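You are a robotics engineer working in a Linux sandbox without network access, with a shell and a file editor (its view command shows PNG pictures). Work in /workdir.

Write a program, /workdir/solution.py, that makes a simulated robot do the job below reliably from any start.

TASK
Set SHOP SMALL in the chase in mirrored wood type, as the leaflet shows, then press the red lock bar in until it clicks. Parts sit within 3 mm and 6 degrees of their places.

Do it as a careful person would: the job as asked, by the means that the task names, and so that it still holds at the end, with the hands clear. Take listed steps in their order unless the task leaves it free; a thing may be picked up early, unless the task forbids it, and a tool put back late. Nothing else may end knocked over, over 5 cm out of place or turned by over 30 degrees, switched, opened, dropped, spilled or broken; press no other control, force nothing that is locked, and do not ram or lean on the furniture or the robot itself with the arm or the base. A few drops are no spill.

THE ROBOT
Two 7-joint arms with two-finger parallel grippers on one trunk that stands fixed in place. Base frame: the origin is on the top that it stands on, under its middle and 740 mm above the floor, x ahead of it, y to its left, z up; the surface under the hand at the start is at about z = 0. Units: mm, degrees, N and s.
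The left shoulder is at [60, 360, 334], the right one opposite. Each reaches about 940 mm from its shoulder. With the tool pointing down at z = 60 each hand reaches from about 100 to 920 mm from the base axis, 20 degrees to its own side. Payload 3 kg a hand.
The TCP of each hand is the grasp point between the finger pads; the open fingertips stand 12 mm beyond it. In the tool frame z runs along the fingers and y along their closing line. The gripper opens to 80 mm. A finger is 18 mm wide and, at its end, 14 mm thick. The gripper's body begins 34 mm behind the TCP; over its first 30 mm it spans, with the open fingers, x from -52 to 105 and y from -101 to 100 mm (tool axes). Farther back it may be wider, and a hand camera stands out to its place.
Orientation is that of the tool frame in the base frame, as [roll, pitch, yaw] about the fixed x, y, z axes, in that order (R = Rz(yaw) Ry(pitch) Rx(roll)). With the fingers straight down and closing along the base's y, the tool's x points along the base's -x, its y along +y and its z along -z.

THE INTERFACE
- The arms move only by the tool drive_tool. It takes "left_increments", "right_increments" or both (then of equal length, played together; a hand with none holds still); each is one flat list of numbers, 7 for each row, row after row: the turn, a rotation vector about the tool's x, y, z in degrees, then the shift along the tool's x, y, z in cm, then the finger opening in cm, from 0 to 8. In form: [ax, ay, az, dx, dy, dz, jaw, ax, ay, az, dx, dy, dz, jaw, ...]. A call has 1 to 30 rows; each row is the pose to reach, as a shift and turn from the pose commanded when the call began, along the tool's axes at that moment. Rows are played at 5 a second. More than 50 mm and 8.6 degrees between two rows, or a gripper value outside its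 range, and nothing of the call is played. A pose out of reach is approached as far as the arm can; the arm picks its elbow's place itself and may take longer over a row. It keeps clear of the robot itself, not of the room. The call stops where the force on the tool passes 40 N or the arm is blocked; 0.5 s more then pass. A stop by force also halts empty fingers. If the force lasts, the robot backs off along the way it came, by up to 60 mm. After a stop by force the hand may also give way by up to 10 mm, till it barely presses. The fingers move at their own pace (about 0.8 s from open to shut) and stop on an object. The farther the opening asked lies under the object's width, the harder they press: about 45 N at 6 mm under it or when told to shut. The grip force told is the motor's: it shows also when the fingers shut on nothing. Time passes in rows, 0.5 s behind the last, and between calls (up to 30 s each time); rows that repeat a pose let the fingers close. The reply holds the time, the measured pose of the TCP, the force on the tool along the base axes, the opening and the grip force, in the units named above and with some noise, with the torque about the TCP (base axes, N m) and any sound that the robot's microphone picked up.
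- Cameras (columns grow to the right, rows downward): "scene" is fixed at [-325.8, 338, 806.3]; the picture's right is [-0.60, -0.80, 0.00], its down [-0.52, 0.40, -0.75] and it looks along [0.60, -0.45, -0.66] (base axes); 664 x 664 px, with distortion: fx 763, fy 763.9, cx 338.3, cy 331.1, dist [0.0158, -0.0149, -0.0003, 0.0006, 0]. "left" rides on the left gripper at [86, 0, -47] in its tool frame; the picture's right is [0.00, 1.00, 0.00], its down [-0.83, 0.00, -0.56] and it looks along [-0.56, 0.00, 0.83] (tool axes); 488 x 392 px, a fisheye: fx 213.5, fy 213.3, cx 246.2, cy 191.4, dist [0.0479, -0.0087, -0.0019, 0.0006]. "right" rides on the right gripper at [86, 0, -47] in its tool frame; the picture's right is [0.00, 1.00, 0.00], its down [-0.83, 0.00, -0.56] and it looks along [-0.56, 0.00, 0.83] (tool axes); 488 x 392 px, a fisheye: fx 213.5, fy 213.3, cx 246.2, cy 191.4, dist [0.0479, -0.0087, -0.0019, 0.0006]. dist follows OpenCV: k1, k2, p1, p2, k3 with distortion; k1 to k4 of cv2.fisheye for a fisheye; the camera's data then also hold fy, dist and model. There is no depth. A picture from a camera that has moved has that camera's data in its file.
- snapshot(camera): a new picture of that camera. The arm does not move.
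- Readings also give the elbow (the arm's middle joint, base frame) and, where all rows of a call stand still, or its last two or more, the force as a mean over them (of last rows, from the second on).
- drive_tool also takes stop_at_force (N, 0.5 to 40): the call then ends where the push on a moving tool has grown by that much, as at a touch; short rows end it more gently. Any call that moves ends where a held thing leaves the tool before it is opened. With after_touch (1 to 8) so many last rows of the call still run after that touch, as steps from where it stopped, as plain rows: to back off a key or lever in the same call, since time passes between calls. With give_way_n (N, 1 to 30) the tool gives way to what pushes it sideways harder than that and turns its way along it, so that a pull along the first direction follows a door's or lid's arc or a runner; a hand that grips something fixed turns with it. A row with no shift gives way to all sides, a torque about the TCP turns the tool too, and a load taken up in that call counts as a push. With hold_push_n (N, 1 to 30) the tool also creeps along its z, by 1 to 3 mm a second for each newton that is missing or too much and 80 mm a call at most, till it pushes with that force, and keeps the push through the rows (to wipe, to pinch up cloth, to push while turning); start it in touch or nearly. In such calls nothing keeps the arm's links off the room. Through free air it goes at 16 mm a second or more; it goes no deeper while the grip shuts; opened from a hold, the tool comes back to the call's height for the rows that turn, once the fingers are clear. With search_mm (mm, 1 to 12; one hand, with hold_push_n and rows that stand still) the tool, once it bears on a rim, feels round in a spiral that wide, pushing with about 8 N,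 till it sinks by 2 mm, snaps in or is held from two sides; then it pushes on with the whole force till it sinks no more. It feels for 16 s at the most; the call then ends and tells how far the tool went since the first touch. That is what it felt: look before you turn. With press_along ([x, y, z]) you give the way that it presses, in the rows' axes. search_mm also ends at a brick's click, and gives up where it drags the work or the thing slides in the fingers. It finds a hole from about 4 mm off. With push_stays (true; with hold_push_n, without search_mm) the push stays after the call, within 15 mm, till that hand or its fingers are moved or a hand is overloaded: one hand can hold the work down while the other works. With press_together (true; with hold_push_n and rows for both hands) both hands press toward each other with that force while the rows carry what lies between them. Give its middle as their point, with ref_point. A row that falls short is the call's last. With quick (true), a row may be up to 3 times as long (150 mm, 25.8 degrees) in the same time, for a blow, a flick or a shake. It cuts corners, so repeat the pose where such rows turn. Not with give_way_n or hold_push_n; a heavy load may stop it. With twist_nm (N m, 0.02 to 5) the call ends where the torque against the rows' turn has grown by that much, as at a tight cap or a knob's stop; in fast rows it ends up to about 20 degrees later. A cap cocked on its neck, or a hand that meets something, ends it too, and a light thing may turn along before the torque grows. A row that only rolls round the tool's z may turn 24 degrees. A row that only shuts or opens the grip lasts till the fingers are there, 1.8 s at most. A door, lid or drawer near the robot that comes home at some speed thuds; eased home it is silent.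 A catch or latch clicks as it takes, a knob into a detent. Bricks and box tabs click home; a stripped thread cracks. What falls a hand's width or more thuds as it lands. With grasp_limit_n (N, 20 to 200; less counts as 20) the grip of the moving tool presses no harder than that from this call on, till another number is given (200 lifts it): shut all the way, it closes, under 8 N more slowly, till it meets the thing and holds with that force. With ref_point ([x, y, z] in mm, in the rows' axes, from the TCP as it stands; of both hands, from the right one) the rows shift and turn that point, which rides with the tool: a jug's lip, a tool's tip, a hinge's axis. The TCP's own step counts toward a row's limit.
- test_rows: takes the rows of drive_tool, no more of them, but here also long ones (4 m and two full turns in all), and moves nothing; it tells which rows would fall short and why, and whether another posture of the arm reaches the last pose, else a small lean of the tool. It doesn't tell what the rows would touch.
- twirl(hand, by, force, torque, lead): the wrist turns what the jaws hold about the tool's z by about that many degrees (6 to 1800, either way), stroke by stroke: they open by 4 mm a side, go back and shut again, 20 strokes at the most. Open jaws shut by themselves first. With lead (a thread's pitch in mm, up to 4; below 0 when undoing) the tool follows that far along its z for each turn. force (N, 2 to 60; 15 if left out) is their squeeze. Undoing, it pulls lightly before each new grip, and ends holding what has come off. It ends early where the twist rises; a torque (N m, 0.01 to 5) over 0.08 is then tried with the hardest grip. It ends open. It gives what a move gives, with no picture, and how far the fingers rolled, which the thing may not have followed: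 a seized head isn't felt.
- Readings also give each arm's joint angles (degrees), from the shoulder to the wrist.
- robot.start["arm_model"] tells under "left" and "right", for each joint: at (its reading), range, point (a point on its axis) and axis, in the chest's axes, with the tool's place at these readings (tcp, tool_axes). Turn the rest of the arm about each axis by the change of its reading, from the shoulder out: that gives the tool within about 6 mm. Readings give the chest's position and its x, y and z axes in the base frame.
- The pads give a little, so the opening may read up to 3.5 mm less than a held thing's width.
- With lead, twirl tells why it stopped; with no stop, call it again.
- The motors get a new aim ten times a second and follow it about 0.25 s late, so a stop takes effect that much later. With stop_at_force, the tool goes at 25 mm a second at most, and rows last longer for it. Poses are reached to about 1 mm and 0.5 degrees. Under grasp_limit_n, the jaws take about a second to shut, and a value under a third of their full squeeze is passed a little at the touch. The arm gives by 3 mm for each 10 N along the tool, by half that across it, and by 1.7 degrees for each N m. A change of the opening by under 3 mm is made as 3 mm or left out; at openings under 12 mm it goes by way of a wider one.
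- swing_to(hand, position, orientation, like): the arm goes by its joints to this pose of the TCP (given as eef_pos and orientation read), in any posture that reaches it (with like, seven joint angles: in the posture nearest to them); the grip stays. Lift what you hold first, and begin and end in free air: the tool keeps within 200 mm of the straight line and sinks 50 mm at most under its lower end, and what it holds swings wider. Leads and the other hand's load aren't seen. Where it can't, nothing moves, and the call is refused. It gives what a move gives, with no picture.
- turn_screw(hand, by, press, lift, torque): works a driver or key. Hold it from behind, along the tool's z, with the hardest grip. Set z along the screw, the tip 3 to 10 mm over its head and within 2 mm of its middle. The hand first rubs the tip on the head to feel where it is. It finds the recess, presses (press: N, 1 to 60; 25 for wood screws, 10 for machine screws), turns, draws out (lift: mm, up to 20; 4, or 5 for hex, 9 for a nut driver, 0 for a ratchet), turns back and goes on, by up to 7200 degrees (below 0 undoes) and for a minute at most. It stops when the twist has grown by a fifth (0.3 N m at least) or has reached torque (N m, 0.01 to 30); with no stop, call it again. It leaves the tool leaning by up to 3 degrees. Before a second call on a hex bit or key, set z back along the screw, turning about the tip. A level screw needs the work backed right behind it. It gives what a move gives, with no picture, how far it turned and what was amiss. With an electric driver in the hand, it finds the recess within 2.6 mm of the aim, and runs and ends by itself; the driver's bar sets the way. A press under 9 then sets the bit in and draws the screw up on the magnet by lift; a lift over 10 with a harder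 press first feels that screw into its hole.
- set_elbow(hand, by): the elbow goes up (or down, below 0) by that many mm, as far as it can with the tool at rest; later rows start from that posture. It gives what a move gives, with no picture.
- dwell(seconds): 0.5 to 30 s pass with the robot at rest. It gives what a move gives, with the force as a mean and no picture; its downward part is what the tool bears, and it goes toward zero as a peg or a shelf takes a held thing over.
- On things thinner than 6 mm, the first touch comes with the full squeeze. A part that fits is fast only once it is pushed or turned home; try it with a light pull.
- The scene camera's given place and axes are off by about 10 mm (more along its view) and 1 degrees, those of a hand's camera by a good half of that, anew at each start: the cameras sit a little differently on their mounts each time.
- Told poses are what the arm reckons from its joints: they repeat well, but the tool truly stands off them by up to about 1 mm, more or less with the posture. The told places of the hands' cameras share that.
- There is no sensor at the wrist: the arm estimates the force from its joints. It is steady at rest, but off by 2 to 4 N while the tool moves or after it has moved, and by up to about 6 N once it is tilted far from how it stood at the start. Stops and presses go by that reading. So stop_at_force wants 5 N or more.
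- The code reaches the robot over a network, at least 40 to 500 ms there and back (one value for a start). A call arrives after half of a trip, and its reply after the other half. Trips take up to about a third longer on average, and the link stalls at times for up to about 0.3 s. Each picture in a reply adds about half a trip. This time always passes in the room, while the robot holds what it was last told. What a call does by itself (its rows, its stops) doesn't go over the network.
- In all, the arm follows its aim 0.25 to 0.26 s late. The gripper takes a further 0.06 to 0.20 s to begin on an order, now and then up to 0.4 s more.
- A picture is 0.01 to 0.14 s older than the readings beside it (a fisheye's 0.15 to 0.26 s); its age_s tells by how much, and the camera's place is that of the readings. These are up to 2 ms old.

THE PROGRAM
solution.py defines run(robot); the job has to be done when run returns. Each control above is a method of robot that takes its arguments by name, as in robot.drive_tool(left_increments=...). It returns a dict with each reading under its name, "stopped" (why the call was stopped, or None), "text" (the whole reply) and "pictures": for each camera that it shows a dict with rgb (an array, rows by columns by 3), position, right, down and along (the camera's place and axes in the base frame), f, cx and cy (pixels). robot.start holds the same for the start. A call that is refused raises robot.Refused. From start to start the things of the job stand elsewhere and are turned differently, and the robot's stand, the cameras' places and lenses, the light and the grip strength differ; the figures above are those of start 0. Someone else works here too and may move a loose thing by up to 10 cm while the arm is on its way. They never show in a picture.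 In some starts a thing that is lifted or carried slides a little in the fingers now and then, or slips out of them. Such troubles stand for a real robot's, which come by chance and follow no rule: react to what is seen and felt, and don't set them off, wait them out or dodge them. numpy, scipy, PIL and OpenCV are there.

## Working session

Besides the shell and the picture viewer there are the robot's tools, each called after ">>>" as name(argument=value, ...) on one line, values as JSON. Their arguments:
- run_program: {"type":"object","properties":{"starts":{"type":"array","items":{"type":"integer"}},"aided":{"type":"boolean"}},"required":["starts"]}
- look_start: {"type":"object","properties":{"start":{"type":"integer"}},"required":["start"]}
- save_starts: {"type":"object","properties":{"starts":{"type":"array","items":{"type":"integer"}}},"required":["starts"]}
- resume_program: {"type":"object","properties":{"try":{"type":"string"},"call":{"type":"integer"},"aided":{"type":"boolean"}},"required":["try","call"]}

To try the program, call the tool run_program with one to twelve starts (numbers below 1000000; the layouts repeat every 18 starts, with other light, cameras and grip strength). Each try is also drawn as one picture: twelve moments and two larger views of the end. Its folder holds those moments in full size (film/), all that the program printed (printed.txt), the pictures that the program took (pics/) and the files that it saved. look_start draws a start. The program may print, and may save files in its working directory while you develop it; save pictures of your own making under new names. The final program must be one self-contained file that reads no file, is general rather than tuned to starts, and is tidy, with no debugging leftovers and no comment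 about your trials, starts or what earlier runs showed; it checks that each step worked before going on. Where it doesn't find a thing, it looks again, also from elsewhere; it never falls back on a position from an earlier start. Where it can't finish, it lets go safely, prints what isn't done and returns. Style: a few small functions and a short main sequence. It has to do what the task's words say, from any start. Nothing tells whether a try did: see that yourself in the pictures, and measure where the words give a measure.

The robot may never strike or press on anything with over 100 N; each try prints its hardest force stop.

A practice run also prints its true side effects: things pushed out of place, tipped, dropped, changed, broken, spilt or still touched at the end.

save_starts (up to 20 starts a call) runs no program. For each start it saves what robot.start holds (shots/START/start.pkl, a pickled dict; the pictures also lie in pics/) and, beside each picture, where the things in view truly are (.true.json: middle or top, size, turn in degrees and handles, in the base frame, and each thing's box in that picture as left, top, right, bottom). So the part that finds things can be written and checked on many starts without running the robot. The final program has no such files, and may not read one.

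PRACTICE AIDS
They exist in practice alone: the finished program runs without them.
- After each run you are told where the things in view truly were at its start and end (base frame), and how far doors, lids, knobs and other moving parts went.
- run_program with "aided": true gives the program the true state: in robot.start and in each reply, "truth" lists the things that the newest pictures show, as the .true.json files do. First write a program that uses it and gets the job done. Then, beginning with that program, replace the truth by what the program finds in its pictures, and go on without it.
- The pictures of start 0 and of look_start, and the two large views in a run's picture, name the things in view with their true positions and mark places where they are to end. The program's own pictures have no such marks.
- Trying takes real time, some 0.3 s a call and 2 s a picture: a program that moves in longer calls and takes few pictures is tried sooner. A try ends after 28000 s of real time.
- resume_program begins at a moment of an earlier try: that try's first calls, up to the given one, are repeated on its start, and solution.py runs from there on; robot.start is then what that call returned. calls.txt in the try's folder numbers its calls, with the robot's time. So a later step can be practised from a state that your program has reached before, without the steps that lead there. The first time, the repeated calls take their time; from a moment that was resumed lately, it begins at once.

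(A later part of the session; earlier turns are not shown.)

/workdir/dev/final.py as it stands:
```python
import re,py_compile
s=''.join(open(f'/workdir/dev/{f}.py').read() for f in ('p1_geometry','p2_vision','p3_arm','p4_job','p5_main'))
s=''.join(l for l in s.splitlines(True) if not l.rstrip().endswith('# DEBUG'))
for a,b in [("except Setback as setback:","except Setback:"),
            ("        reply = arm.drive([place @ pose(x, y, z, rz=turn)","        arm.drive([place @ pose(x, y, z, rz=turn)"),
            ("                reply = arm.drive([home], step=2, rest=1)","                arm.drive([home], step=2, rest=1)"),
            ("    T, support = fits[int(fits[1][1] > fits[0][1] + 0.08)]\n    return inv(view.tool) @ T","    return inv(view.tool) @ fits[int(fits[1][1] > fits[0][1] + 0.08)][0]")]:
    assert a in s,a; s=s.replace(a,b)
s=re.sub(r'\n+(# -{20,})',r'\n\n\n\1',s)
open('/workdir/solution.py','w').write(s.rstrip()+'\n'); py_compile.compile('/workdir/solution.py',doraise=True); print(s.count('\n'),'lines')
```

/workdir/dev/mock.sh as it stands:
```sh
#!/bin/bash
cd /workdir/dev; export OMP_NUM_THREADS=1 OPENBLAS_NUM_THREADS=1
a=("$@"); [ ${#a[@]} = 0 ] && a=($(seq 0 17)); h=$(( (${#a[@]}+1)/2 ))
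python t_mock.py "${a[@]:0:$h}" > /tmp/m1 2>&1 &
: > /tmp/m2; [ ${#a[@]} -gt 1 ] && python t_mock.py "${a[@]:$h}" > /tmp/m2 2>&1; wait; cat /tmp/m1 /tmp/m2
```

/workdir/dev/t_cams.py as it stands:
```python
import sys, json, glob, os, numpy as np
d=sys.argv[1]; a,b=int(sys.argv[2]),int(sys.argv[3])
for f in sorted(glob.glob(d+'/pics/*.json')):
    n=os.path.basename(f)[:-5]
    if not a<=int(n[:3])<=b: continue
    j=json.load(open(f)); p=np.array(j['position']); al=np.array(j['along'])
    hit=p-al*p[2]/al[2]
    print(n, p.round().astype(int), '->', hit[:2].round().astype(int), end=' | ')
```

```bash
sleep 120; cat /tmp/m1 /tmp/m2 | cut -c1-230; pgrep -af t_mock
```

```text
0 12 Sl-1 Hl-1 Ol-1 Pl-1 blr2 stl*0>0:0 stl-2 Sr-1 Ml*0>0:0 Ml-2 Al-2 Lr-2 Lr-1 bar*3>3:5 bar*3>0:4 bar-1 | 61 swings 3535 deg 102s
1 12 Sr-2 Hr-2 Or-2 Pr-1 bll*0>0:1 bll-2 str3 Sl*0>0:2 Sl-2 Ml*0>0:-0 Ml-2 Ar-2 Lr-2 Lr-1 bal*3>0:4 bar-2 | 49 swings 3572 deg 110s
2 12 Sr-2 Hl4 Or*0>0:1 Or-2 Pr-1 blr-2 stl*0>0:1 str-2 Sl-2 Ml-1 Ar-1 Lr-2 Lr-2 bal*3>3:4 bal*3>0:4 bal-2 | 53 swings 3975 deg 101s
3 12 Sl*0>0:-0 Sl-2 Hl-1 Or-2 Pl-1 blr-2 stl-2 Sr-1 Mr-2 Al-2 Lr-2 Lr-2 bal*3>3:5 bal*3>0:4 ^130 ^130 bar-2 | 56 swings 3893 deg 64s
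4 12 Sr*0>0:3(15,0) Sr-2 Hr-2 Or-1 Pr*0>0:-0 Pr-2 blr4 stl-1 Sr-1 Mr-2 Al5 Lr-2 Lr-1 bar*3>0:5 bal-2 | 46 swings 3409 deg 86s
5 12 Sr-1 Hl5 Or-2 Pl-1 bll-1 stl-2 Sl3 Ml-2 Ar-2 Lr-2 Lr-2 bar*3>0:4 bal-2 | 42 swings 3500 deg 54s
9 12 Sr*0>0:-0 Sr-2 Hr-2 Or*0>0:3 Or-2 Pr-1 bll-2 stl*0>0:2(0,-12) str-2 Sr*0>0:-0 Sr-1 Ml*0>0:1 Ml-2 Al5 Lr-2 Lr-1 bal*3>0:5 ^130 ^130 bar-2 | 57 swings 3759 deg 114s
10 12 Sl-2 Hl-2 Or*0>0:-1 Or-2 Pr-1 blr-2 stl-2 Sr-2 Ml-2 Al-2 Lr*0>0:2 Lr-2 Lr*0>0:9(0,12) Lr-2 bar*3>3:5 bar*3>0:4 ^130 ^130 bal-2 | 53 swings 3485 deg 62s
```

```bash
cd /workdir/dev; ./mock.sh 6 7 8 14 15 11 12 13 16 17 | cut -c1-260
```

```text
Still running in the background as job /tmp/bash_jobs.1000/33468dd73b80 (pid 15638).
```

```bash
cat /tmp/m1 /tmp/m2 | cut -c1-260; pgrep -af t_mock; cat /tmp/bash_jobs.1000/33468dd73b80/rc; uptime
```

```text
6 12 Sr*0>0:-1 Sr-2 Hr-2 Or-2 Pr-1 bll-2 stl-1 Sr*0>0:2 Sr-1 Mr-1 Al*0>0:0 Al-2 Lr*0>0:6(0,12) Lr-2 Ll-0 bal*3>3:6 bal*3>0:3 bar-2 | 57 swings 3911 deg 82s
7 12 Sr-2 Hl3 Ol*0>0:-1 Ol-2 Pr-0 blr-2 str-2 Sr-1 Ml-1 Ar*0>0:1 Ar-1 Lr-2 Ll-2 bal*3>3:4 bal*3>0:4 ^130 ^130 bar-2 | 49 swings 3418 deg 58s
8 12 Sl-2 Hr-2 Or*0>0:2 Or-2 Pl*0>0:1 Pr-2 blr*0>0:-0 blr-2 str*0>0:4 str-1 Sl-0 Mr*0>0:1 Mr-1 Al*0>0:0 Ar-1 Lr*0>0:2 Lr-1 Lr*0>0:-1 Lr-2 bal*3>3:5 bal*3>0:4 bar-1 | 70 swings 4758 deg 103s
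14 12 Sr-2 Hr-2 Ol4 Pl-1 bll-1 str*0>0:3 str-2 Sr*0>0:1 Sr-1 Mr-1 Al-2 Lr*0>0:1 Lr-2 Lr-1 bal*3>3:5 bal*3>0:4 ^130 ^130 bar-2 | 54 swings 3985 deg 77s
15 12 Sr*0>0:-1 Sl-2 Hl-2 Or-1 Pl-1 blr3 str1 Sr*0>0:5 Sl-2 Ml-2 Al*0>0:2 Al-2 Ll-1 Ll*0>0:0 Ll-1 bar*3>0:4 bal-2 | 65 swings 4552 deg 79s
slow route 12 [-45. -35.   0. 125.   0.  90. -45.] [135.6 -65.    0.  165.    0.   80.   -9.3] [  7.3 -65.    0.  165.    0.   80.    5.6] [  7.3  17.    2.8 142.    5.5  50.8   5.6]
slow route 12 [-45. -35.   0. 125.   0.  90. -45.] [136.9 -65.    0.  165.    0.   80.   -7.4] [  6.9 -65.    0.  165.    0.   80.    5.2] [  6.9  19.9   2.9 138.4   5.9  58.9   5.2]
slow route 12 [-45. -35.   0. 125.   0.  90. -45.] [138.3 -65.    0.  165.    0.   80.   -7.5] [  6.6 -65.    0.  165.    0.   80.    5.3] [  6.6  21.2   2.9 136.1   5.6  60.    5.3]
slow route 12 [135.6   2.8   2.6 166.7 -27.1  39.1  -9.3] [137.6 -65.    0.  165.    0.   80.   -8.2] [ 17.1 -65.    0.  165.    0.   80.   -9.9] [ 17.1  18.2   2.8 139.9 -18.6  58.2  -9.9]
slow route 14 [135.1   2.8   3.1 166.7 -27.1  39.1  -9.2] [135.1 -65.    0.  165.    0.   80.   -9.2] [  7.3 -65.    0.  165.    0.   80.    5.6] [  7.3  17.    2.8 142.    5.5  50.8   5.6]
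11 12 Sl*0>0:-0 Sl*0>0:1 Sl-2 Hr*0>0:9 ^349 ^349 ^349 Hl-2 Ol*0>0:-0 Ol-2 Pr*0>0:-0 Pl-2 bll-1 str*0>0:5 str6 Sl-2 Ml*0>0:3(-15,0) Ml-1 Al*0>0:1 Al-2 Ll*0>0:1 Ll-2 Lr*0>0:4(15,0) Ll-1 bar*3>3:6 bar*3>3:6 bar*3>3:8 bar*3>0:6 bar6 | 99 swings 6241 deg 543s
12 12 Sl-1 Hr-2 Or-2 Pl-1 bll*0>0:2 bll-2 str-2 Sr*0>0:0 Sr-2 Ml-1 Ar-2 Lr-1 Lr*0>0:3 Lr-2 bal*3>0:4 bal-2 | 49 swings 3305 deg 72s
13 12 Sl-2 Hr-2 Or*0>0:-0 Or-2 Pr-2 bll-2 stl-1 Sl-2 Ml-1 Al*0>0:0 Al-2 Lr-1 Ll-1 bal*3>3:6 bar*3>0:4 bar-1 | 52 swings 3313 deg 55s
16 12 Sr-2 Hl-1 Ol2 Pl-2 bll-2 stl-2 Sl4 Ml-1 Al-1 Lr-2 Lr*0>0:1 Lr-2 bal*3>3:4 bal*3>0:4 bal-2 | 49 swings 3561 deg 48s
 00:42:17 up 1 day,  4:23,  0 users,  load average: 1.02, 1.24, 1.15cat: /tmp/bash_jobs.1000/33468dd73b80/rc: No such file or directory
```

```bash
cd /workdir/runs; for d in 03[3-5]_start{11,29,47,65}; do [ -f $d/dbg.txt ] && { echo $d; grep "take bar" $d/dbg.txt | cut -c1-140; }; done; sleep 45; tail -1 /tmp/m2 | cut -c1-250; cat /tmp/bash_jobs.1000/33468dd73b80/rc
```

```text
033_start29
034_start29
#766 take bar(305.3,-471.1,10.1 y-125.8 r251 s0.95) right 5.9 lean 22 0 0 LAY 3>3 [ 429.2 -401.6   10. ] w50
#779 take bar(415.8,-389.1,10.3 y-135.3 r229 s0.94) right 6.4 lean 8 0 0 LAY 3>3 [ 514.1 -359.3   10. ] w50
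#807 take bar(501.9,-346.8,10.0 y-133.7 r0 s0.88) right 5.9 lean 23 0 0 LAY 3>0 [ 503.9 -346.6    1.7] w50
#827 take bar(503.2,-348.2,18.2 y90.5 r204 s0.93) right 6.3 lean 1 0 0 SET w12
034_start47
#619 take bar(305.3,-471.3,10.0 y-126.2 r280 s0.96) right 6.0 lean 21 0 0 LAY 3>3 [ 430.7 -400.9   10. ] w50
#654 take bar(306.0,-471.1,10.0 y-126.1 r0 s0.70) right 5.9 lean 23 0 0 LAY 3>3 [ 430.7 -400.9   10. ] w50
#667 take bar(418.0,-388.2,10.1 y-135.1 r177 s1.00) right 6.4 lean 7 0 0 LAY 3>3 [ 515.6 -358.6   10. ] w50
#682 take bar(502.8,-346.4,10.2 y-135.2 r288 s0.93) right 5.9 lean 22 0 0 LAY 3>0 [ 505.3 -345.8    1.7] w50
#702 take bar(506.5,-347.7,18.3 y90.0 r204 s0.94) right 6.2 lean 1 0 0 SET w12
17 12 Sr-2 Hr*0>0:1 Hr-2 Or*0>0:2 Or-2 Pl-2 bll-1 stl-1 Sl-2 Ml*0>0:1 Ml-2 Al-1 Ll-2 Lr-1 bal*3>3:6 bal*3>0:4 ^130 ^130 bar-2 | 52 swings 3912 deg 72s
0
```

```bash
cd /workdir/dev; python final.py; python unused.py | head -8; grep -c "DEBUG\|truth\|drag" /workdir/solution.py; awk 'length>120' /workdir/solution.py | wc -l; cp /workdir/solution.py final_v3.py
```

```text
1522 lines
unused def run
unused def __init__
unused def __init__
unused def __init__
unused def __init__
unused def __init__
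[(38, 'seat'), (36, 'guesses_at'), (29, 'fit'), (28, 'plan_laying'), (28, 'detour'), (24, 'find_edges'), (21, 'survey'), (21, 'push_up'), (20, 'line_up'), (19, 'postures'), (19, 'calibrate'), (18, 'find_parts')]
0
0
```

>>> run_program(starts=[94,95,96,97,98,99,100,101,102,103,104,105])

```text
start 94: the program ran to its end; ended at 799 s after 437 calls; force stops 0; side effects: none; picture: runs/041_start94/film.png
truly, at the start (base frame, mm): type letter s middle [88.0, 73.0, 12.0], turned 98.0 degrees; type letter h middle [386.0, 73.0, 12.0], turned 58.0 degrees; type letter o middle [211.0, -34.0, 12.0], turned 163.0 degrees; type letter p middle [440.0, 185.0, 12.0], turned -140.0 degrees; type letter s middle [314.0, 244.0, 12.0], turned 87.0 degrees; type letter m middle [210.0, 62.0, 12.0], turned -25.0 degrees; type letter a middle [252.0, 331.0, 12.0], turned 140.0 degrees; type letter l middle [379.0, 362.0, 12.0], turned -152.0 degrees; type letter l middle [243.0, 133.0, 12.0], turned -87.0 degrees; spacing block middle [247.0, -439.0, 9.0], turned 4.0 degrees; spacing strip middle [192.0, -203.0, 9.0], turned -98.0 degrees; lock bar middle [439.0, -285.0, 10.0], turned 105.0 degrees; type setting leaflet middle [596.0, -9.0, 133.0], turned -91.0 degrees
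truly, at the end (base frame, mm): type letter s middle [366.0, -104.0, 18.0], turned 90.0 degrees; type letter h middle [366.0, -78.0, 18.0], turned 90.0 degrees; type letter o middle [366.0, -51.0, 18.0], turned 90.0 degrees; type letter p middle [366.0, -26.0, 18.0], turned -90.0 degrees; type letter s middle [314.0, -104.0, 18.0], turned 90.0 degrees; type letter m middle [314.0, -74.0, 18.0], turned -90.0 degrees; type letter a middle [314.0, -40.0, 18.0], turned -90.0 degrees; type letter l middle [315.0, 6.0, 18.0], turned -90.0 degrees; type letter l middle [314.0, -15.0, 18.0], turned -90.0 degrees; spacing block middle [367.0, 0.0, 15.0], turned -90.0 degrees; spacing strip middle [340.0, -51.0, 15.0], turned -90.0 degrees; lock bar middle [283.0, -50.0, 24.0], turned -90.0 degrees; type setting leaflet middle [596.0, -9.0, 133.0], turned -91.0 degrees

start 95: the program ran to its end; ended at 756 s after 395 calls; force stops 0; side effects: none; picture: runs/041_start95/film.png
truly, at the start (base frame, mm): type letter s middle [297.0, 439.0, 12.0], turned -145.0 degrees; type letter h middle [214.0, 299.0, 12.0], turned 157.0 degrees; type letter o middle [326.0, 296.0, 12.0], turned 122.0 degrees; type letter p middle [195.0, 14.0, 12.0], turned 121.0 degrees; type letter s middle [374.0, 369.0, 12.0], turned -33.0 degrees; type letter m middle [466.0, 146.0, 12.0], turned -22.0 degrees; type letter a middle [239.0, 132.0, 12.0], turned -10.0 degrees; type letter l middle [292.0, 124.0, 12.0], turned 165.0 degrees; type letter l middle [272.0, 38.0, 12.0], turned 0.0 degrees; spacing block middle [562.0, -235.0, 9.0], turned -78.0 degrees; spacing strip middle [447.0, -170.0, 9.0], turned 40.0 degrees; lock bar middle [332.0, -166.0, 10.0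], turned 102.0 degrees; type setting leaflet middle [648.0, 55.0, 133.0], turned -91.0 degrees
truly, at the end (base frame, mm): type letter s middle [364.0, -54.0, 18.0], turned 90.0 degrees; type letter h middle [417.0, -28.0, 18.0], turned -90.0 degrees; type letter o middle [417.0, -1.0, 18.0], turned 90.0 degrees; type letter p middle [417.0, 24.0, 18.0], turned -90.0 degrees; type letter s middle [416.0, -54.0, 18.0], turned -90.0 degrees; type letter m middle [364.0, -24.0, 18.0], turned -90.0 degrees; type letter a middle [364.0, 9.0, 18.0], turned -90.0 degrees; type letter l middle [364.0, 55.0, 18.0], turned -90.0 degrees; type letter l middle [364.0, 35.0, 18.0], turned -90.0 degrees; spacing block middle [416.0, 50.0, 15.0], turned -90.0 degrees; spacing strip middle [390.0, 0.0, 15.0], turned 90.0 degrees; lock bar middle [333.0, 0.0, 24.0], turned -90.0 degrees; type setting leaflet middle [648.0, 55.0, 133.0], turned -91.0 degrees

start 96: the program ran to its end; ended at 941 s after 497 calls; force stops 0; side effects: none; picture: runs/041_start96/film.png
truly, at the start (base frame, mm): type letter s middle [172.0, 192.0, 12.0], turned 61.0 degrees; type letter h middle [296.0, 286.0, 12.0], turned 75.0 degrees; type letter o middle [364.0, 109.0, 12.0], turned 53.0 degrees; type letter p middle [172.0, 70.0, 12.0], turned 171.0 degrees; type letter s middle [103.0, 232.0, 12.0], turned -149.0 degrees; type letter m middle [270.0, 79.0, 12.0], turned -4.0 degrees; type letter a middle [121.0, -66.0, 12.0], turned 129.0 degrees; type letter l middle [189.0, 367.0, 12.0], turned -23.0 degrees; type letter l middle [376.0, 414.0, 12.0], turned 111.0 degrees; spacing block middle [285.0, -234.0, 9.0], turned 109.0 degrees; spacing strip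 middle [333.0, -342.0, 9.0], turned -83.0 degrees; lock bar middle [83.0, -219.0, 10.0], turned -69.0 degrees; type setting leaflet middle [591.0, -35.0, 133.0], turned -90.0 degrees
truly, at the end (base frame, mm): type letter s middle [366.0, -104.0, 18.0], turned 90.0 degrees; type letter h middle [366.0, -78.0, 18.0], turned 90.0 degrees; type letter o middle [366.0, -51.0, 18.0], turned 90.0 degrees; type letter p middle [366.0, -26.0, 18.0], turned -90.0 degrees; type letter s middle [314.0, -104.0, 18.0], turned 90.0 degrees; type letter m middle [314.0, -74.0, 18.0], turned -90.0 degrees; type letter a middle [314.0, -41.0, 18.0], turned -90.0 degrees; type letter l middle [314.0, -15.0, 18.0], turned -90.0 degrees; type letter l middle [315.0, 5.0, 18.0], turned -90.0 degrees; spacing block middle [366.0, 0.0, 15.0], turned 90.0 degrees; spacing strip middle [340.0, -50.0, 15.0], turned -90.0 degrees; lock bar middle [283.0, -50.0, 24.0], turned -90.0 degrees; type setting leaflet middle [591.0, -35.0, 133.0], turned -90.0 degrees

start 97: the program ran to its end; ended at 779 s after 446 calls; force stops 0; side effects: none; picture: runs/041_start97/film.png
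truly, at the start (base frame, mm): type letter s middle [421.0, 323.0, 12.0], turned 109.0 degrees; type letter h middle [279.0, 340.0, 12.0], turned -67.0 degrees; type letter o middle [461.0, 220.0, 12.0], turned -104.0 degrees; type letter p middle [153.0, 78.0, 12.0], turned 157.0 degrees; type letter s middle [491.0, 11.0, 12.0], turned -161.0 degrees; type letter m middle [584.0, 316.0, 12.0], turned 52.0 degrees; type letter a middle [184.0, 263.0, 12.0], turned 134.0 degrees; type letter l middle [529.0, 373.0, 12.0], turned -3.0 degrees; type letter l middle [340.0, 232.0, 12.0], turned 9.0 degrees; spacing block middle [474.0, -341.0, 9.0], turned -126.0 degrees; spacing strip middle [421.0, -235.0, 9.0], turned -106.0 degrees; lock bar middle [207.0, -94.0, 10.0], turned 95.0 degrees; type setting leaflet middle [646.0, 21.0, 133.0], turned -87.0 degrees
truly, at the end (base frame, mm): type letter s middle [364.0, -54.0, 18.0], turned 90.0 degrees; type letter h middle [417.0, -28.0, 18.0], turned 90.0 degrees; type letter o middle [417.0, -1.0, 18.0], turned -90.0 degrees; type letter p middle [417.0, 24.0, 18.0], turned -90.0 degrees; type letter s middle [417.0, -54.0, 18.0], turned 90.0 degrees; type letter m middle [364.0, -24.0, 18.0], turned -90.0 degrees; type letter a middle [365.0, 9.0, 18.0], turned -90.0 degrees; type letter l middle [364.0, 55.0, 18.0], turned -90.0 degrees; type letter l middle [364.0, 35.0, 18.0], turned -90.0 degrees; spacing block middle [417.0, 50.0, 15.0], turned -90.0 degrees; spacing strip middle [391.0, -1.0, 15.0], turned -90.0 degrees; lock bar middle [333.0, 0.0, 24.0], turned -90.0 degrees; type setting leaflet middle [646.0, 21.0, 133.0], turned -87.0 degrees

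start 98: the program ran to its end; ended at 1106 s after 523 calls; force stops 0; side effects: none; picture: runs/041_start98/film.png
truly, at the start (base frame, mm): type letter s middle [205.0, 75.0, 12.0], turned 105.0 degrees; type letter h middle [307.0, 203.0, 12.0], turned 6.0 degrees; type letter o middle [112.0, 206.0, 12.0], turned 156.0 degrees; type letter p middle [466.0, 298.0, 12.0], turned -161.0 degrees; type letter s middle [318.0, 36.0, 12.0], turned 87.0 degrees; type letter m middle [99.0, 77.0, 12.0], turned 32.0 degrees; type letter a middle [168.0, -60.0, 12.0], turned -125.0 degrees; type letter l middle [445.0, -48.0, 12.0], turned 150.0 degrees; type letter l middle [417.0, 211.0, 12.0], turned -84.0 degrees; spacing block middle [467.0, -225.0, 9.0], turned 110.0 degrees; spacing strip middle [197.0, -436.0, 9.0], turned 110.0 degrees; lock bar middle [270.0, -266.0, 10.0], turned -121.0 degrees; type setting leaflet middle [582.0, 37.0, 133.0], turned -90.0 degrees
truly, at the end (base frame, mm): type letter s middle [314.0, -154.0, 18.0], turned 90.0 degrees; type letter h middle [366.0, -128.0, 18.0], turned -90.0 degrees; type letter o middle [366.0, -101.0, 18.0], turned 90.0 degrees; type letter p middle [366.0, -77.0, 18.0], turned -90.0 degrees; type letter s middle [366.0, -154.0, 18.0], turned 90.0 degrees; type letter m middle [314.0, -124.0, 18.0], turned -90.0 degrees; type letter a middle [314.0, -90.0, 18.0], turned -90.0 degrees; type letter l middle [314.0, -64.0, 18.0], turned -90.0 degrees; type letter l middle [314.0, -44.0, 18.0], turned -90.0 degrees; spacing block middle [366.0, -51.0, 15.0], turned 90.0 degrees; spacing strip middle [340.0, -100.0, 15.0], turned 90.0 degrees; lock bar middle [283.0, -100.0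, 24.0], turned -90.0 degrees; type setting leaflet middle [582.0, 37.0, 133.0], turned -90.0 degrees

start 99: the program ran to its end; ended at 1070 s after 504 calls; force stops 0; side effects: none; picture: runs/041_start99/film.png
truly, at the start (base frame, mm): type letter s middle [223.0, 225.0, 12.0], turned 41.0 degrees; type letter h middle [342.0, 140.0, 12.0], turned -112.0 degrees; type letter o middle [192.0, 315.0, 12.0], turned 133.0 degrees; type letter p middle [420.0, 183.0, 12.0], turned 133.0 degrees; type letter s middle [138.0, 78.0, 12.0], turned -16.0 degrees; type letter m middle [571.0, 209.0, 12.0], turned -103.0 degrees; type letter a middle [294.0, 366.0, 12.0], turned 157.0 degrees; type letter l middle [260.0, 92.0, 12.0], turned 46.0 degrees; type letter l middle [381.0, 333.0, 12.0], turned 109.0 degrees; spacing block middle [278.0, -236.0, 9.0], turned 2.0 degrees; spacing strip middle [432.0, -143.0, 9.0], turned 89.0 degrees; lock bar middle [191.0, -183.0, 10.0], turned -116.0 degrees; type setting leaflet middle [601.0, -48.0, 133.0], turned -89.0 degrees
truly, at the end (base frame, mm): type letter s middle [315.0, -104.0, 18.0], turned 90.0 degrees; type letter h middle [367.0, -78.0, 18.0], turned -90.0 degrees; type letter o middle [367.0, -51.0, 18.0], turned 90.0 degrees; type letter p middle [366.0, -26.0, 18.0], turned -90.0 degrees; type letter s middle [367.0, -104.0, 18.0], turned -90.0 degrees; type letter m middle [314.0, -74.0, 18.0], turned -90.0 degrees; type letter a middle [314.0, -41.0, 18.0], turned -90.0 degrees; type letter l middle [314.0, -15.0, 18.0], turned -90.0 degrees; type letter l middle [314.0, 6.0, 18.0], turned -90.0 degrees; spacing block middle [366.0, 0.0, 15.0], turned 90.0 degrees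; spacing strip middle [340.0, -50.0, 15.0], turned 90.0 degrees; lock bar middle [283.0, -50.0, 24.0], turned -90.0 degrees; type setting leaflet middle [601.0, -48.0, 133.0], turned -89.0 degrees

start 100: the program ran to its end; ended at 1463 s after 773 calls; force stops 0; side effects: none; picture: runs/041_start100/film.png
truly, at the start (base frame, mm): type letter s middle [350.0, 199.0, 12.0], turned -142.0 degrees; type letter h middle [458.0, 127.0, 12.0], turned 35.0 degrees; type letter o middle [226.0, 234.0, 12.0], turned 71.0 degrees; type letter p middle [507.0, -114.0, 12.0], turned -172.0 degrees; type letter s middle [250.0, -78.0, 12.0], turned 66.0 degrees; type letter m middle [461.0, 380.0, 12.0], turned 101.0 degrees; type letter a middle [185.0, -41.0, 12.0], turned 155.0 degrees; type letter l middle [172.0, 399.0, 12.0], turned 158.0 degrees; type letter l middle [176.0, 301.0, 12.0], turned 60.0 degrees; spacing block middle [408.0, -164.0, 9.0], turned 94.0 degrees; spacing strip middle [390.0, -275.0, 9.0], turned 138.0 degrees; lock bar middle [278.0, 24.0, 11.0], turned 90.0 degrees; type setting leaflet middle [645.0, -1.0, 133.0], turned -90.0 degrees
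truly, at the end (base frame, mm): type letter s middle [346.0, -54.0, 18.0], turned -90.0 degrees; type letter h middle [417.0, -28.0, 18.0], turned 90.0 degrees; type letter o middle [417.0, -1.0, 18.0], turned 90.0 degrees; type letter p middle [417.0, 24.0, 18.0], turned -90.0 degrees; type letter s middle [417.0, -54.0, 18.0], turned 90.0 degrees; type letter m middle [346.0, -24.0, 18.0], turned -90.0 degrees; type letter a middle [346.0, 9.0, 18.0], turned -90.0 degrees; type letter l middle [151.0, 386.0, 12.0], turned 129.0 degrees; type letter l middle [346.0, 35.0, 18.0], turned -90.0 degrees; spacing block middle [416.0, 50.0, 15.0], turned 90.0 degrees; spacing strip middle [390.0, 1.0, 15.0], turned 90.0 degrees; lock bar middle [278.0, 24.0, 11.0], turned 90.0 degrees
Not done: the L can't be found. In the chase: S H O P block strip S M A L.

start 101: the program ran to its end; ended at 1638 s after 712 calls; force stops 0; side effects: none; picture: runs/041_start101/film.png
truly, at the start (base frame, mm): type letter s middle [111.0, -208.0, 12.0], turned -126.0 degrees; type letter h middle [-79.0, -186.0, 12.0], turned 173.0 degrees; type letter o middle [312.0, -36.0, 12.0], turned -47.0 degrees; type letter p middle [166.0, 158.0, 12.0], turned 63.0 degrees; type letter s middle [224.0, -21.0, 12.0], turned 30.0 degrees; type letter m middle [24.0, -96.0, 12.0], turned 36.0 degrees; type letter a middle [132.0, 15.0, 12.0], turned -7.0 degrees; type letter l middle [118.0, -73.0, 12.0], turned 142.0 degrees; type letter l middle [20.0, 191.0, 12.0], turned -130.0 degrees; spacing block middle [428.0, -173.0, 9.0], turned 9.0 degrees; spacing strip middle [244.0, -332.0, 9.0], turned -43.0 degrees; lock bar middle [305.0, -471.0, 10.0],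 turned -126.0 degrees; type setting leaflet middle [452.0, 28.0, 133.0], turned -45.0 degrees
truly, at the end (base frame, mm): type letter s middle [296.0, -205.0, 18.0], turned -45.0 degrees; type letter h middle [314.0, -149.0, 18.0], turned -45.0 degrees; type letter o middle [295.0, -130.0, 18.0], turned -45.0 degrees; type letter p middle [278.0, -113.0, 18.0], turned -45.0 degrees; type letter s middle [333.0, -168.0, 18.0], turned -45.0 degrees; type letter m middle [275.0, -184.0, 18.0], turned -45.0 degrees; type letter a middle [251.0, -160.0, 18.0], turned -45.0 degrees; type letter l middle [233.0, -141.0, 18.0], turned -45.0 degrees; type letter l middle [219.0, -127.0, 18.0], turned -45.0 degrees; spacing block middle [259.0, -95.0, 15.0], turned -45.0 degrees; spacing strip middle [276.0, -148.0, 15.0], turned 135.0 degrees; lock bar middle [235.0, -189.0, 24.0], turned 135.0 degrees; type setting leaflet middle [452.0, 28.0, 133.0], turned -45.0 degrees

start 102: the program ran to its end; ended at 819 s after 423 calls; force stops 0; side effects: none; picture: runs/041_start102/film.png
truly, at the start (base frame, mm): type letter s middle [313.0, 362.0, 12.0], turned 98.0 degrees; type letter h middle [180.0, 179.0, 12.0], turned 90.0 degrees; type letter o middle [319.0, 271.0, 12.0], turned -144.0 degrees; type letter p middle [464.0, 336.0, 12.0], turned 162.0 degrees; type letter s middle [503.0, -43.0, 12.0], turned -176.0 degrees; type letter m middle [412.0, 434.0, 12.0], turned 172.0 degrees; type letter a middle [256.0, 149.0, 12.0], turned -63.0 degrees; type letter l middle [172.0, 269.0, 12.0], turned -174.0 degrees; type letter l middle [250.0, -41.0, 12.0], turned 176.0 degrees; spacing block middle [241.0, -354.0, 9.0], turned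 -92.0 degrees; spacing strip middle [433.0, -340.0, 9.0], turned -128.0 degrees; lock bar middle [218.0, -208.0, 10.0], turned 60.0 degrees; type setting leaflet middle [637.0, 12.0, 133.0], turned -87.0 degrees
truly, at the end (base frame, mm): type letter s middle [364.0, -54.0, 18.0], turned 90.0 degrees; type letter h middle [416.0, -28.0, 18.0], turned 90.0 degrees; type letter o middle [416.0, -1.0, 18.0], turned -90.0 degrees; type letter p middle [417.0, 24.0, 18.0], turned -90.0 degrees; type letter s middle [416.0, -54.0, 18.0], turned 90.0 degrees; type letter m middle [364.0, -24.0, 18.0], turned -90.0 degrees; type letter a middle [365.0, 9.0, 18.0], turned -90.0 degrees; type letter l middle [364.0, 55.0, 18.0], turned -90.0 degrees; type letter l middle [365.0, 35.0, 18.0], turned -90.0 degrees; spacing block middle [417.0, 50.0, 15.0], turned -90.0 degrees; spacing strip middle [391.0, 1.0, 15.0], turned -90.0 degrees; lock bar middle [333.0, 0.0, 24.0], turned 90.0 degrees; type setting leaflet middle [637.0, 12.0, 133.0], turned -87.0 degrees

start 103: the program ran to its end; ended at 930 s after 463 calls; force stops 0; side effects: none; picture: runs/041_start103/film.png
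truly, at the start (base frame, mm): type letter s middle [353.0, 89.0, 12.0], turned 123.0 degrees; type letter h middle [341.0, 207.0, 12.0], turned -8.0 degrees; type letter o middle [447.0, -70.0, 12.0], turned -75.0 degrees; type letter p middle [279.0, 60.0, 12.0], turned -118.0 degrees; type letter s middle [507.0, 324.0, 12.0], turned -79.0 degrees; type letter m middle [160.0, -174.0, 12.0], turned 6.0 degrees; type letter a middle [137.0, -30.0, 12.0], turned -112.0 degrees; type letter l middle [465.0, 151.0, 12.0], turned -14.0 degrees; type letter l middle [270.0, 152.0, 12.0], turned 50.0 degrees; spacing block middle [281.0, -285.0, 9.0], turned 117.0 degrees; spacing strip middle [407.0, -355.0, 9.0], turned 166.0 degrees; lock bar middle [229.0, -348.0, 10.0], turned 5.0 degrees; type setting leaflet middle [589.0, -100.0, 133.0], turned -90.0 degrees
truly, at the end (base frame, mm): type letter s middle [366.0, -154.0, 18.0], turned 90.0 degrees; type letter h middle [366.0, -128.0, 18.0], turned -90.0 degrees; type letter o middle [366.0, -101.0, 18.0], turned -90.0 degrees; type letter p middle [366.0, -76.0, 18.0], turned -90.0 degrees; type letter s middle [314.0, -154.0, 18.0], turned -90.0 degrees; type letter m middle [314.0, -124.0, 18.0], turned -90.0 degrees; type letter a middle [314.0, -90.0, 18.0], turned -90.0 degrees; type letter l middle [314.0, -44.0, 18.0], turned -90.0 degrees; type letter l middle [314.0, -64.0, 18.0], turned -90.0 degrees; spacing block middle [366.0, -50.0, 15.0], turned 90.0 degrees; spacing strip middle [340.0, -100.0, 15.0], turned 90.0 degrees; lock bar middle [283.0, -100.0, 24.0], turned -90.0 degrees; type setting leaflet middle [589.0, -100.0, 133.0], turned -90.0 degrees

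start 104: the program ran to its end; ended at 971 s after 472 calls; force stops 0; side effects: none; picture: runs/041_start104/film.png
truly, at the start (base frame, mm): type letter s middle [316.0, 242.0, 12.0], turned -97.0 degrees; type letter h middle [209.0, -15.0, 12.0], turned 10.0 degrees; type letter o middle [136.0, 185.0, 12.0], turned 100.0 degrees; type letter p middle [341.0, 134.0, 12.0], turned -172.0 degrees; type letter s middle [269.0, 357.0, 12.0], turned -157.0 degrees; type letter m middle [411.0, 174.0, 12.0], turned 135.0 degrees; type letter a middle [411.0, 89.0, 12.0], turned 16.0 degrees; type letter l middle [102.0, 47.0, 12.0], turned -139.0 degrees; type letter l middle [397.0, 354.0, 12.0], turned -22.0 degrees; spacing block middle [411.0, -197.0, 9.0], turned 121.0 degrees; spacing strip middle [98.0, -86.0, 9.0], turned -150.0 degrees; lock bar middle [234.0, -305.0, 10.0], turned 10.0 degrees; type setting leaflet middle [595.0, -27.0, 133.0], turned -90.0 degrees
truly, at the end (base frame, mm): type letter s middle [366.0, -104.0, 18.0], turned -90.0 degrees; type letter h middle [367.0, -78.0, 18.0], turned -90.0 degrees; type letter o middle [367.0, -51.0, 18.0], turned -90.0 degrees; type letter p middle [367.0, -26.0, 18.0], turned -90.0 degrees; type letter s middle [314.0, -104.0, 18.0], turned 90.0 degrees; type letter m middle [314.0, -74.0, 18.0], turned -90.0 degrees; type letter a middle [314.0, -41.0, 18.0], turned -90.0 degrees; type letter l middle [314.0, -14.0, 18.0], turned -90.0 degrees; type letter l middle [314.0, 6.0, 18.0], turned -90.0 degrees; spacing block middle [367.0, 0.0, 15.0], turned 90.0 degrees; spacing strip middle [340.0, -50.0, 15.0], turned 90.0 degrees; lock bar middle [283.0, -50.0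, 24.0], turned -90.0 degrees; type setting leaflet middle [595.0, -27.0, 133.0], turned -90.0 degrees

start 105: the program ran to its end; ended at 857 s after 476 calls; force stops 0; side effects: none; picture: runs/041_start105/film.png
truly, at the start (base frame, mm): type letter s middle [187.0, 204.0, 12.0], turned -117.0 degrees; type letter h middle [313.0, 45.0, 12.0], turned 9.0 degrees; type letter o middle [181.0, 104.0, 12.0], turned -44.0 degrees; type letter p middle [395.0, -315.0, 12.0], turned 163.0 degrees; type letter s middle [72.0, 241.0, 12.0], turned 32.0 degrees; type letter m middle [175.0, -139.0, 12.0], turned -178.0 degrees; type letter a middle [176.0, -248.0, 12.0], turned -75.0 degrees; type letter l middle [153.0, -50.0, 12.0], turned 39.0 degrees; type letter l middle [216.0, -17.0, 12.0], turned 119.0 degrees; spacing block middle [239.0, -278.0, 9.0], turned 23.0 degrees; spacing strip middle [374.0, -392.0, 9.0], turned 168.0 degrees; lock bar middle [150.0, -482.0, 10.0], turned 8.0 degrees; type setting leaflet middle [583.0, -169.0, 133.0], turned -91.0 degrees
truly, at the end (base frame, mm): type letter s middle [366.0, -204.0, 18.0], turned -90.0 degrees; type letter h middle [366.0, -178.0, 18.0], turned -90.0 degrees; type letter o middle [366.0, -151.0, 18.0], turned -90.0 degrees; type letter p middle [366.0, -126.0, 18.0], turned -90.0 degrees; type letter s middle [314.0, -204.0, 18.0], turned 90.0 degrees; type letter m middle [314.0, -174.0, 18.0], turned -90.0 degrees; type letter a middle [314.0, -140.0, 18.0], turned -90.0 degrees; type letter l middle [314.0, -94.0, 18.0], turned -90.0 degrees; type letter l middle [314.0, -114.0, 18.0], turned -90.0 degrees; spacing block middle [366.0, -100.0, 15.0],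 turned -90.0 degrees; spacing strip middle [340.0, -149.0, 15.0], turned -90.0 degrees; lock bar middle [283.0, -150.0, 24.0], turned -90.0 degrees; type setting leaflet middle [583.0, -169.0, 133.0], turned -91.0 degrees
```

```bash
cd /workdir/runs; python ../dev/t_cams.py 041_start100 380 560; echo; awk '{printf "%s:%s:%s ", $1,$2,substr($4,1,2)}' 041_start100/calls.txt | cut -d' ' -f345-440; echo; grep -A8 "take L(171" 03[45]_start46/dbg.txt 0[23]*_start{10,28,64}/dbg.txt | cut -c1-200 | head -60
```

```text
383_left [345 234 317] -> [192 387] | 388_left [345 553 318] -> [191 401] | 392_left [335 250 358] -> [577 249] | 397_left [486 221 357] -> [243 220] | 401_left [364 479 248] -> [532 479] | 405_left [466 480 248] -> [298 480] | 409_left [244  59 248] -> [412  60] | 413_left [385  61 267] -> [205  60] | 418_left [402 164 247] -> [402 332] | 422_left [400 336 247] -> [400 167] | 426_left [246 161 337] -> [ 17 162] | 431_left [640 416 367] -> [638 165] | 435_left [640 244 367] -> [641 492] | 442_right [ 334 -249  358] -> [ 577 -249] | 446_right [ 486 -222  357] -> [ 243 -221] | 450_right [ 364 -480  248] -> [ 531 -479] | 454_right [ 466 -482  247] -> [ 298 -481] | 458_right [244 -59 248] -> [412 -60] | 463_right [386 -61 267] -> [204 -62] | 467_right [ 400 -164  248] -> [ 402 -332] | 471_right [ 399 -336  247] -> [ 400 -168] | 475_right [ 246 -160  337] -> [  16 -162] | 480_right [ 640 -416  367] -> [ 638 -167] | 485_right [ 641 -244  367] -> [ 642 -494] | 493_right [224 316 168] -> [338 316] | 497_right [309 229 167] -> [309 342] | 500_right [396 314 167] -> [282 314] | 504_right [310 401 168] -> [310 286] | 509_right [377 386 317] -> [162 384] | 512_right [377 386 317] -> [162 385] | 519_left [328 679 111] -> [328 603] | 522_left [242 592 168] -> [356 593] | 525_left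 [329 507 167] -> [329 620] | 530_left [414 593 168] -> [302 594] | 534_left [328 680 167] -> [327 565] | 539_left [326 526 317] -> [111 525] | 546_left [ 99 611 167] -> [100 496] | 
345:641.5:sn 346:645.0:sw 347:647.9:sw 348:648.9:dr 349:649.0:sn 350:652.0:sw 351:654.5:sw 352:655.5:dr 353:655.6:sn 354:659.0:sw 355:661.9:sw 356:662.9:dr 357:663.0:sn 358:667.3:sw 359:671.0:sw 360:672.0:dr 361:672.1:sn 362:675.6:sw 363:678.4:sw 364:679.4:dr 365:679.6:sn 366:683.7:sw 367:687.2:sw 368:688.2:dr 369:688.3:sn 370:691.6:sw 371:694.4:sw 372:695.5:dr 373:695.6:sn 374:698.1:sw 375:700.2:sw 376:701.2:dr 377:701.3:sn 378:703.9:sw 379:705.7:sw 380:707.6:sw 381:708.6:dr 382:708.8:sn 383:712.2:sw 384:715.2:sw 385:716.2:dr 386:716.3:sn 387:719.3:sw 388:721.7:sw 389:723.6:sw 390:725.2:sw 391:726.3:dr 392:726.4:sn 393:729.8:sw 394:732.7:sw 395:733.7:dr 396:733.8:sn 397:736.8:sw 398:739.3:sw 399:740.3:dr 400:740.4:sn 401:743.8:sw 402:746.7:sw 403:747.7:dr 404:747.8:sn 405:751.9:sw 406:755.6:sw 407:756.6:dr 408:756.7:sn 409:760.2:sw 410:763.0:sw 411:764.1:dr 412:764.2:sn 413:768.2:sw 414:771.8:sw 415:772.8:dr 416:772.9:sn 417:776.1:sw 418:779.0:sw 419:780.0:dr 420:780.2:sn 421:782.9:sw 422:785.0:sw 423:786.0:dr 424:786.1:sn 425:788.6:sw 426:790.3:sw 427:792.1:sw 428:793.1:dr 429:793.2:sn 430:796.7:sw 431:799.6:sw 432:800.6:dr 433:800.8:sn 434:804.3:sw 435:809.2:dr 436:813.4:sw 437:816.0:dr 438:817.0:dr 439:817.2:sn 440:820.9:dr

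034_start46/dbg.txt:#330 take L(171.6,399.4,11.5 y157.9 r151 s1.00) left 8.8 lean 52 15 0 LAY 0>0 [349.5 270.4   0. ] w42
034_start46/dbg.txt-   #334 t=620 drive_tool stopped in row 4 (left hand): the held thing left the tool; the commanded pose is now the  None
034_start46/dbg.txt-SETBACK the L slipped out 334
034_start46/dbg.txt-#345 search L [183.8 394.6 100.3] 2 views from 53 L(188.4,394.4,10.0 y90.6 r0 s0.89) rest 1 true [([189.0, 394.0, 10.0], -94.0, 90)]
034_start46/dbg.txt-#357 search L [188.4 394.4  10. ] 3 views from 55 L(188.1,394.8,10.0 y89.9 r0 s0.88) rest 1 true [([189.0, 394.0, 10.0], -94.0, 90)]
034_start46/dbg.txt-#367 search L [188.1 394.8  10. ] 2 views from 58 L(188.4,394.5,10.0 y90.1 r0 s0.92) rest 1 true [([189.0, 394.0, 10.0], -94.0, 90)]
034_start46/dbg.txt-#379 search L [188.4 394.5  10. ] 3 views from 60 L(188.5,394.9,10.0 y89.6 r0 s0.89) rest 1 true [([189.0, 394.0, 10.0], -94.0, 90)]
034_start46/dbg.txt-#391 search L [188.5 394.9  10. ] 3 views from 63 L(188.5,394.9,10.0 y89.9 r0 s0.89) rest 1 true [([189.0, 394.0, 10.0], -94.0, 90)]
034_start46/dbg.txt-#403 search L [188.5 394.9  10. ] 3 views from 66 L(188.4,394.8,10.0 y89.8 r0 s0.89) rest 1 true [([189.0, 394.0, 10.0], -94.0, 90)]
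--
035_start46/dbg.txt:#316 take L(171.3,399.1,11.5 y157.6 r150 s1.00) left 10.4 lean 52 15 0 LAY 0>0 [349.3 270.4   0. ] w42
035_start46/dbg.txt-   #320 t=608 drive_tool stopped in row 4 (left hand): the held thing left the tool; the commanded pose is now the  None
035_start46/dbg.txt-SETBACK the L slipped out 320
035_start46/dbg.txt-#331 search L [184.3 393.3  99.7] 2 views from 49 None true [([190.0, 384.0, 12.0], -169.0, 0)]
035_start46/dbg.txt-#335 take L(189.4,383.5,11.5 y-169.3 r151 s1.00) left 5.3 lean 45 0 0 LAY 0>0 [349.3 270.4   0. ] w42
035_start46/dbg.txt-held L [ 0.6 -0.1 -0.   0.   0.   0. ] 0.80
035_start46/dbg.txt-#353 take L(349.1,269.9,11.5 y179.6 r179 s1.00) right -1.7 lean 0 0 0 SET w42
035_start46/dbg.txt-held L [-0.4  0.2  0.5  0.1 -0.2 -0.4] 0.88
035_start46/dbg.txt-    [-6  0 13] -> [-6.5 -0.  12.9] [-0.6, -0.1, -0.4]
--
029_start10/dbg.txt:#333 take L(171.8,398.7,11.5 y157.4 r150 s0.98) left 10.7 lean 52 15 0 LAY 0>0 [350.7 239.4   0. ] w42
029_start10/dbg.txt-held L [ 1.3 -0.3  3.3  0.  -0.4 -0.1] 0.72
029_start10/dbg.txt-#354 take L(363.2,228.8,11.5 y135.8 r166 s1.00) right -1.4 lean 0 0 0 SET w42
029_start10/dbg.txt-held L [ 1.2  0.1 -0.8  0.  -1.7 -0.2] 0.86
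029_start10/dbg.txt-    [-6  0 13] -> [-5.9  0.  12. ] [0.7, 0.6, 1.5]
029_start10/dbg.txt-    [ 3  0 13] -> [ 0.1 -0.4 13.7] [-0.8, 3.3, 0.8]
029_start10/dbg.txt-    [ 0.1  0.  -2. ] -> [0.1 0.3 0.9] [0.4, 3.2, -0.1]
029_start10/dbg.txt-set L [-0.4  0.4 -0.4] 0.96 True
029_start10/dbg.txt-  pushed [ 1.3 -0.4 -0.   0.1 -0.1 -0.1] [-3.3, 0.5, 1.8]
--
030_start28/dbg.txt:#510 take L(171.5,399.1,11.5 y157.5 r145 s1.00) left 10.8 lean 52 15 0 LAY 0>0 [350.1 270.1   0. ] w42
030_start28/dbg.txt-held L [-1.  -0.4  0.2  0.1 -0.5 -0.6] 0.59
030_start28/dbg.txt-#528 take L(354.9,271.1,11.5 y176.1 r184 s0.98) right -1.7 lean 0 0 0 SET w42
030_start28/dbg.txt-held L [ 1.6  0.   0.1  0.  -2.8 -0.2] 0.85
030_start28/dbg.txt-    [-6  0 13] -> [-6.  -0.3 13.6] [0.6, 0.4, 1.9]
030_start28/dbg.txt-    [ 3  0 13] -> [ 0.1  0.2 13.5] [1.7, 3.0, 0.9]
030_start28/dbg.txt-    [ 0.1  0.  -2. ] -> [ 0.1 -0.4  1.5] [0.7, 3.3, 1.3]
030_start28/dbg.txt-set L [-0.6 -0.1 -0.5] 0.92 True
030_start28/dbg.txt-  pushed [ 1.2 -0.4 -0.7  0.2  0.2 -0.2] [-4.9, 4.1, 1.7]
--
035_start64/dbg.txt:#316 take L(171.8,399.7,11.5 y157.5 r222 s0.78) left 10.4 lean 53 15 0 LAY 0>0 [350.2 270.4   0. ] w42
035_start64/dbg.txt-held L [-3.7  0.4  3.   0.  -0.  -0.4] 0.59
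035_start64/dbg.txt-#334 take L(359.3,271.0,11.5 y-179.8 r192 s1.00) right -1.7 lean 0 0 0 SET w42
035_start64/dbg.txt-held L [-0.5  0.4  0.6 -0.  -0.4  0.2] 0.71
035_start64/dbg.txt-    [-6  0 13] -> [-5.8  0.3 13.8] [-0.6, -0.5, 2.4]
035_start64/dbg.txt-    [ 3  0 13] -> [-0.2  0.1 13.1] [-2.1, 2.4, -0.1]
035_start64/dbg.txt-    [-0.2  0.  -2. ] -> [-0.3  0.   0.4] [-0.7, 0.4, 3.1]
035_start64/dbg.txt-set L [-0.4  0.2 -0.2] 0.96 True
035_start64/dbg.txt-  pushed [ 1.5  0.5  0.1 -0.  -0.1 -0.2] [-6.5, 2.2, 2.8]
```

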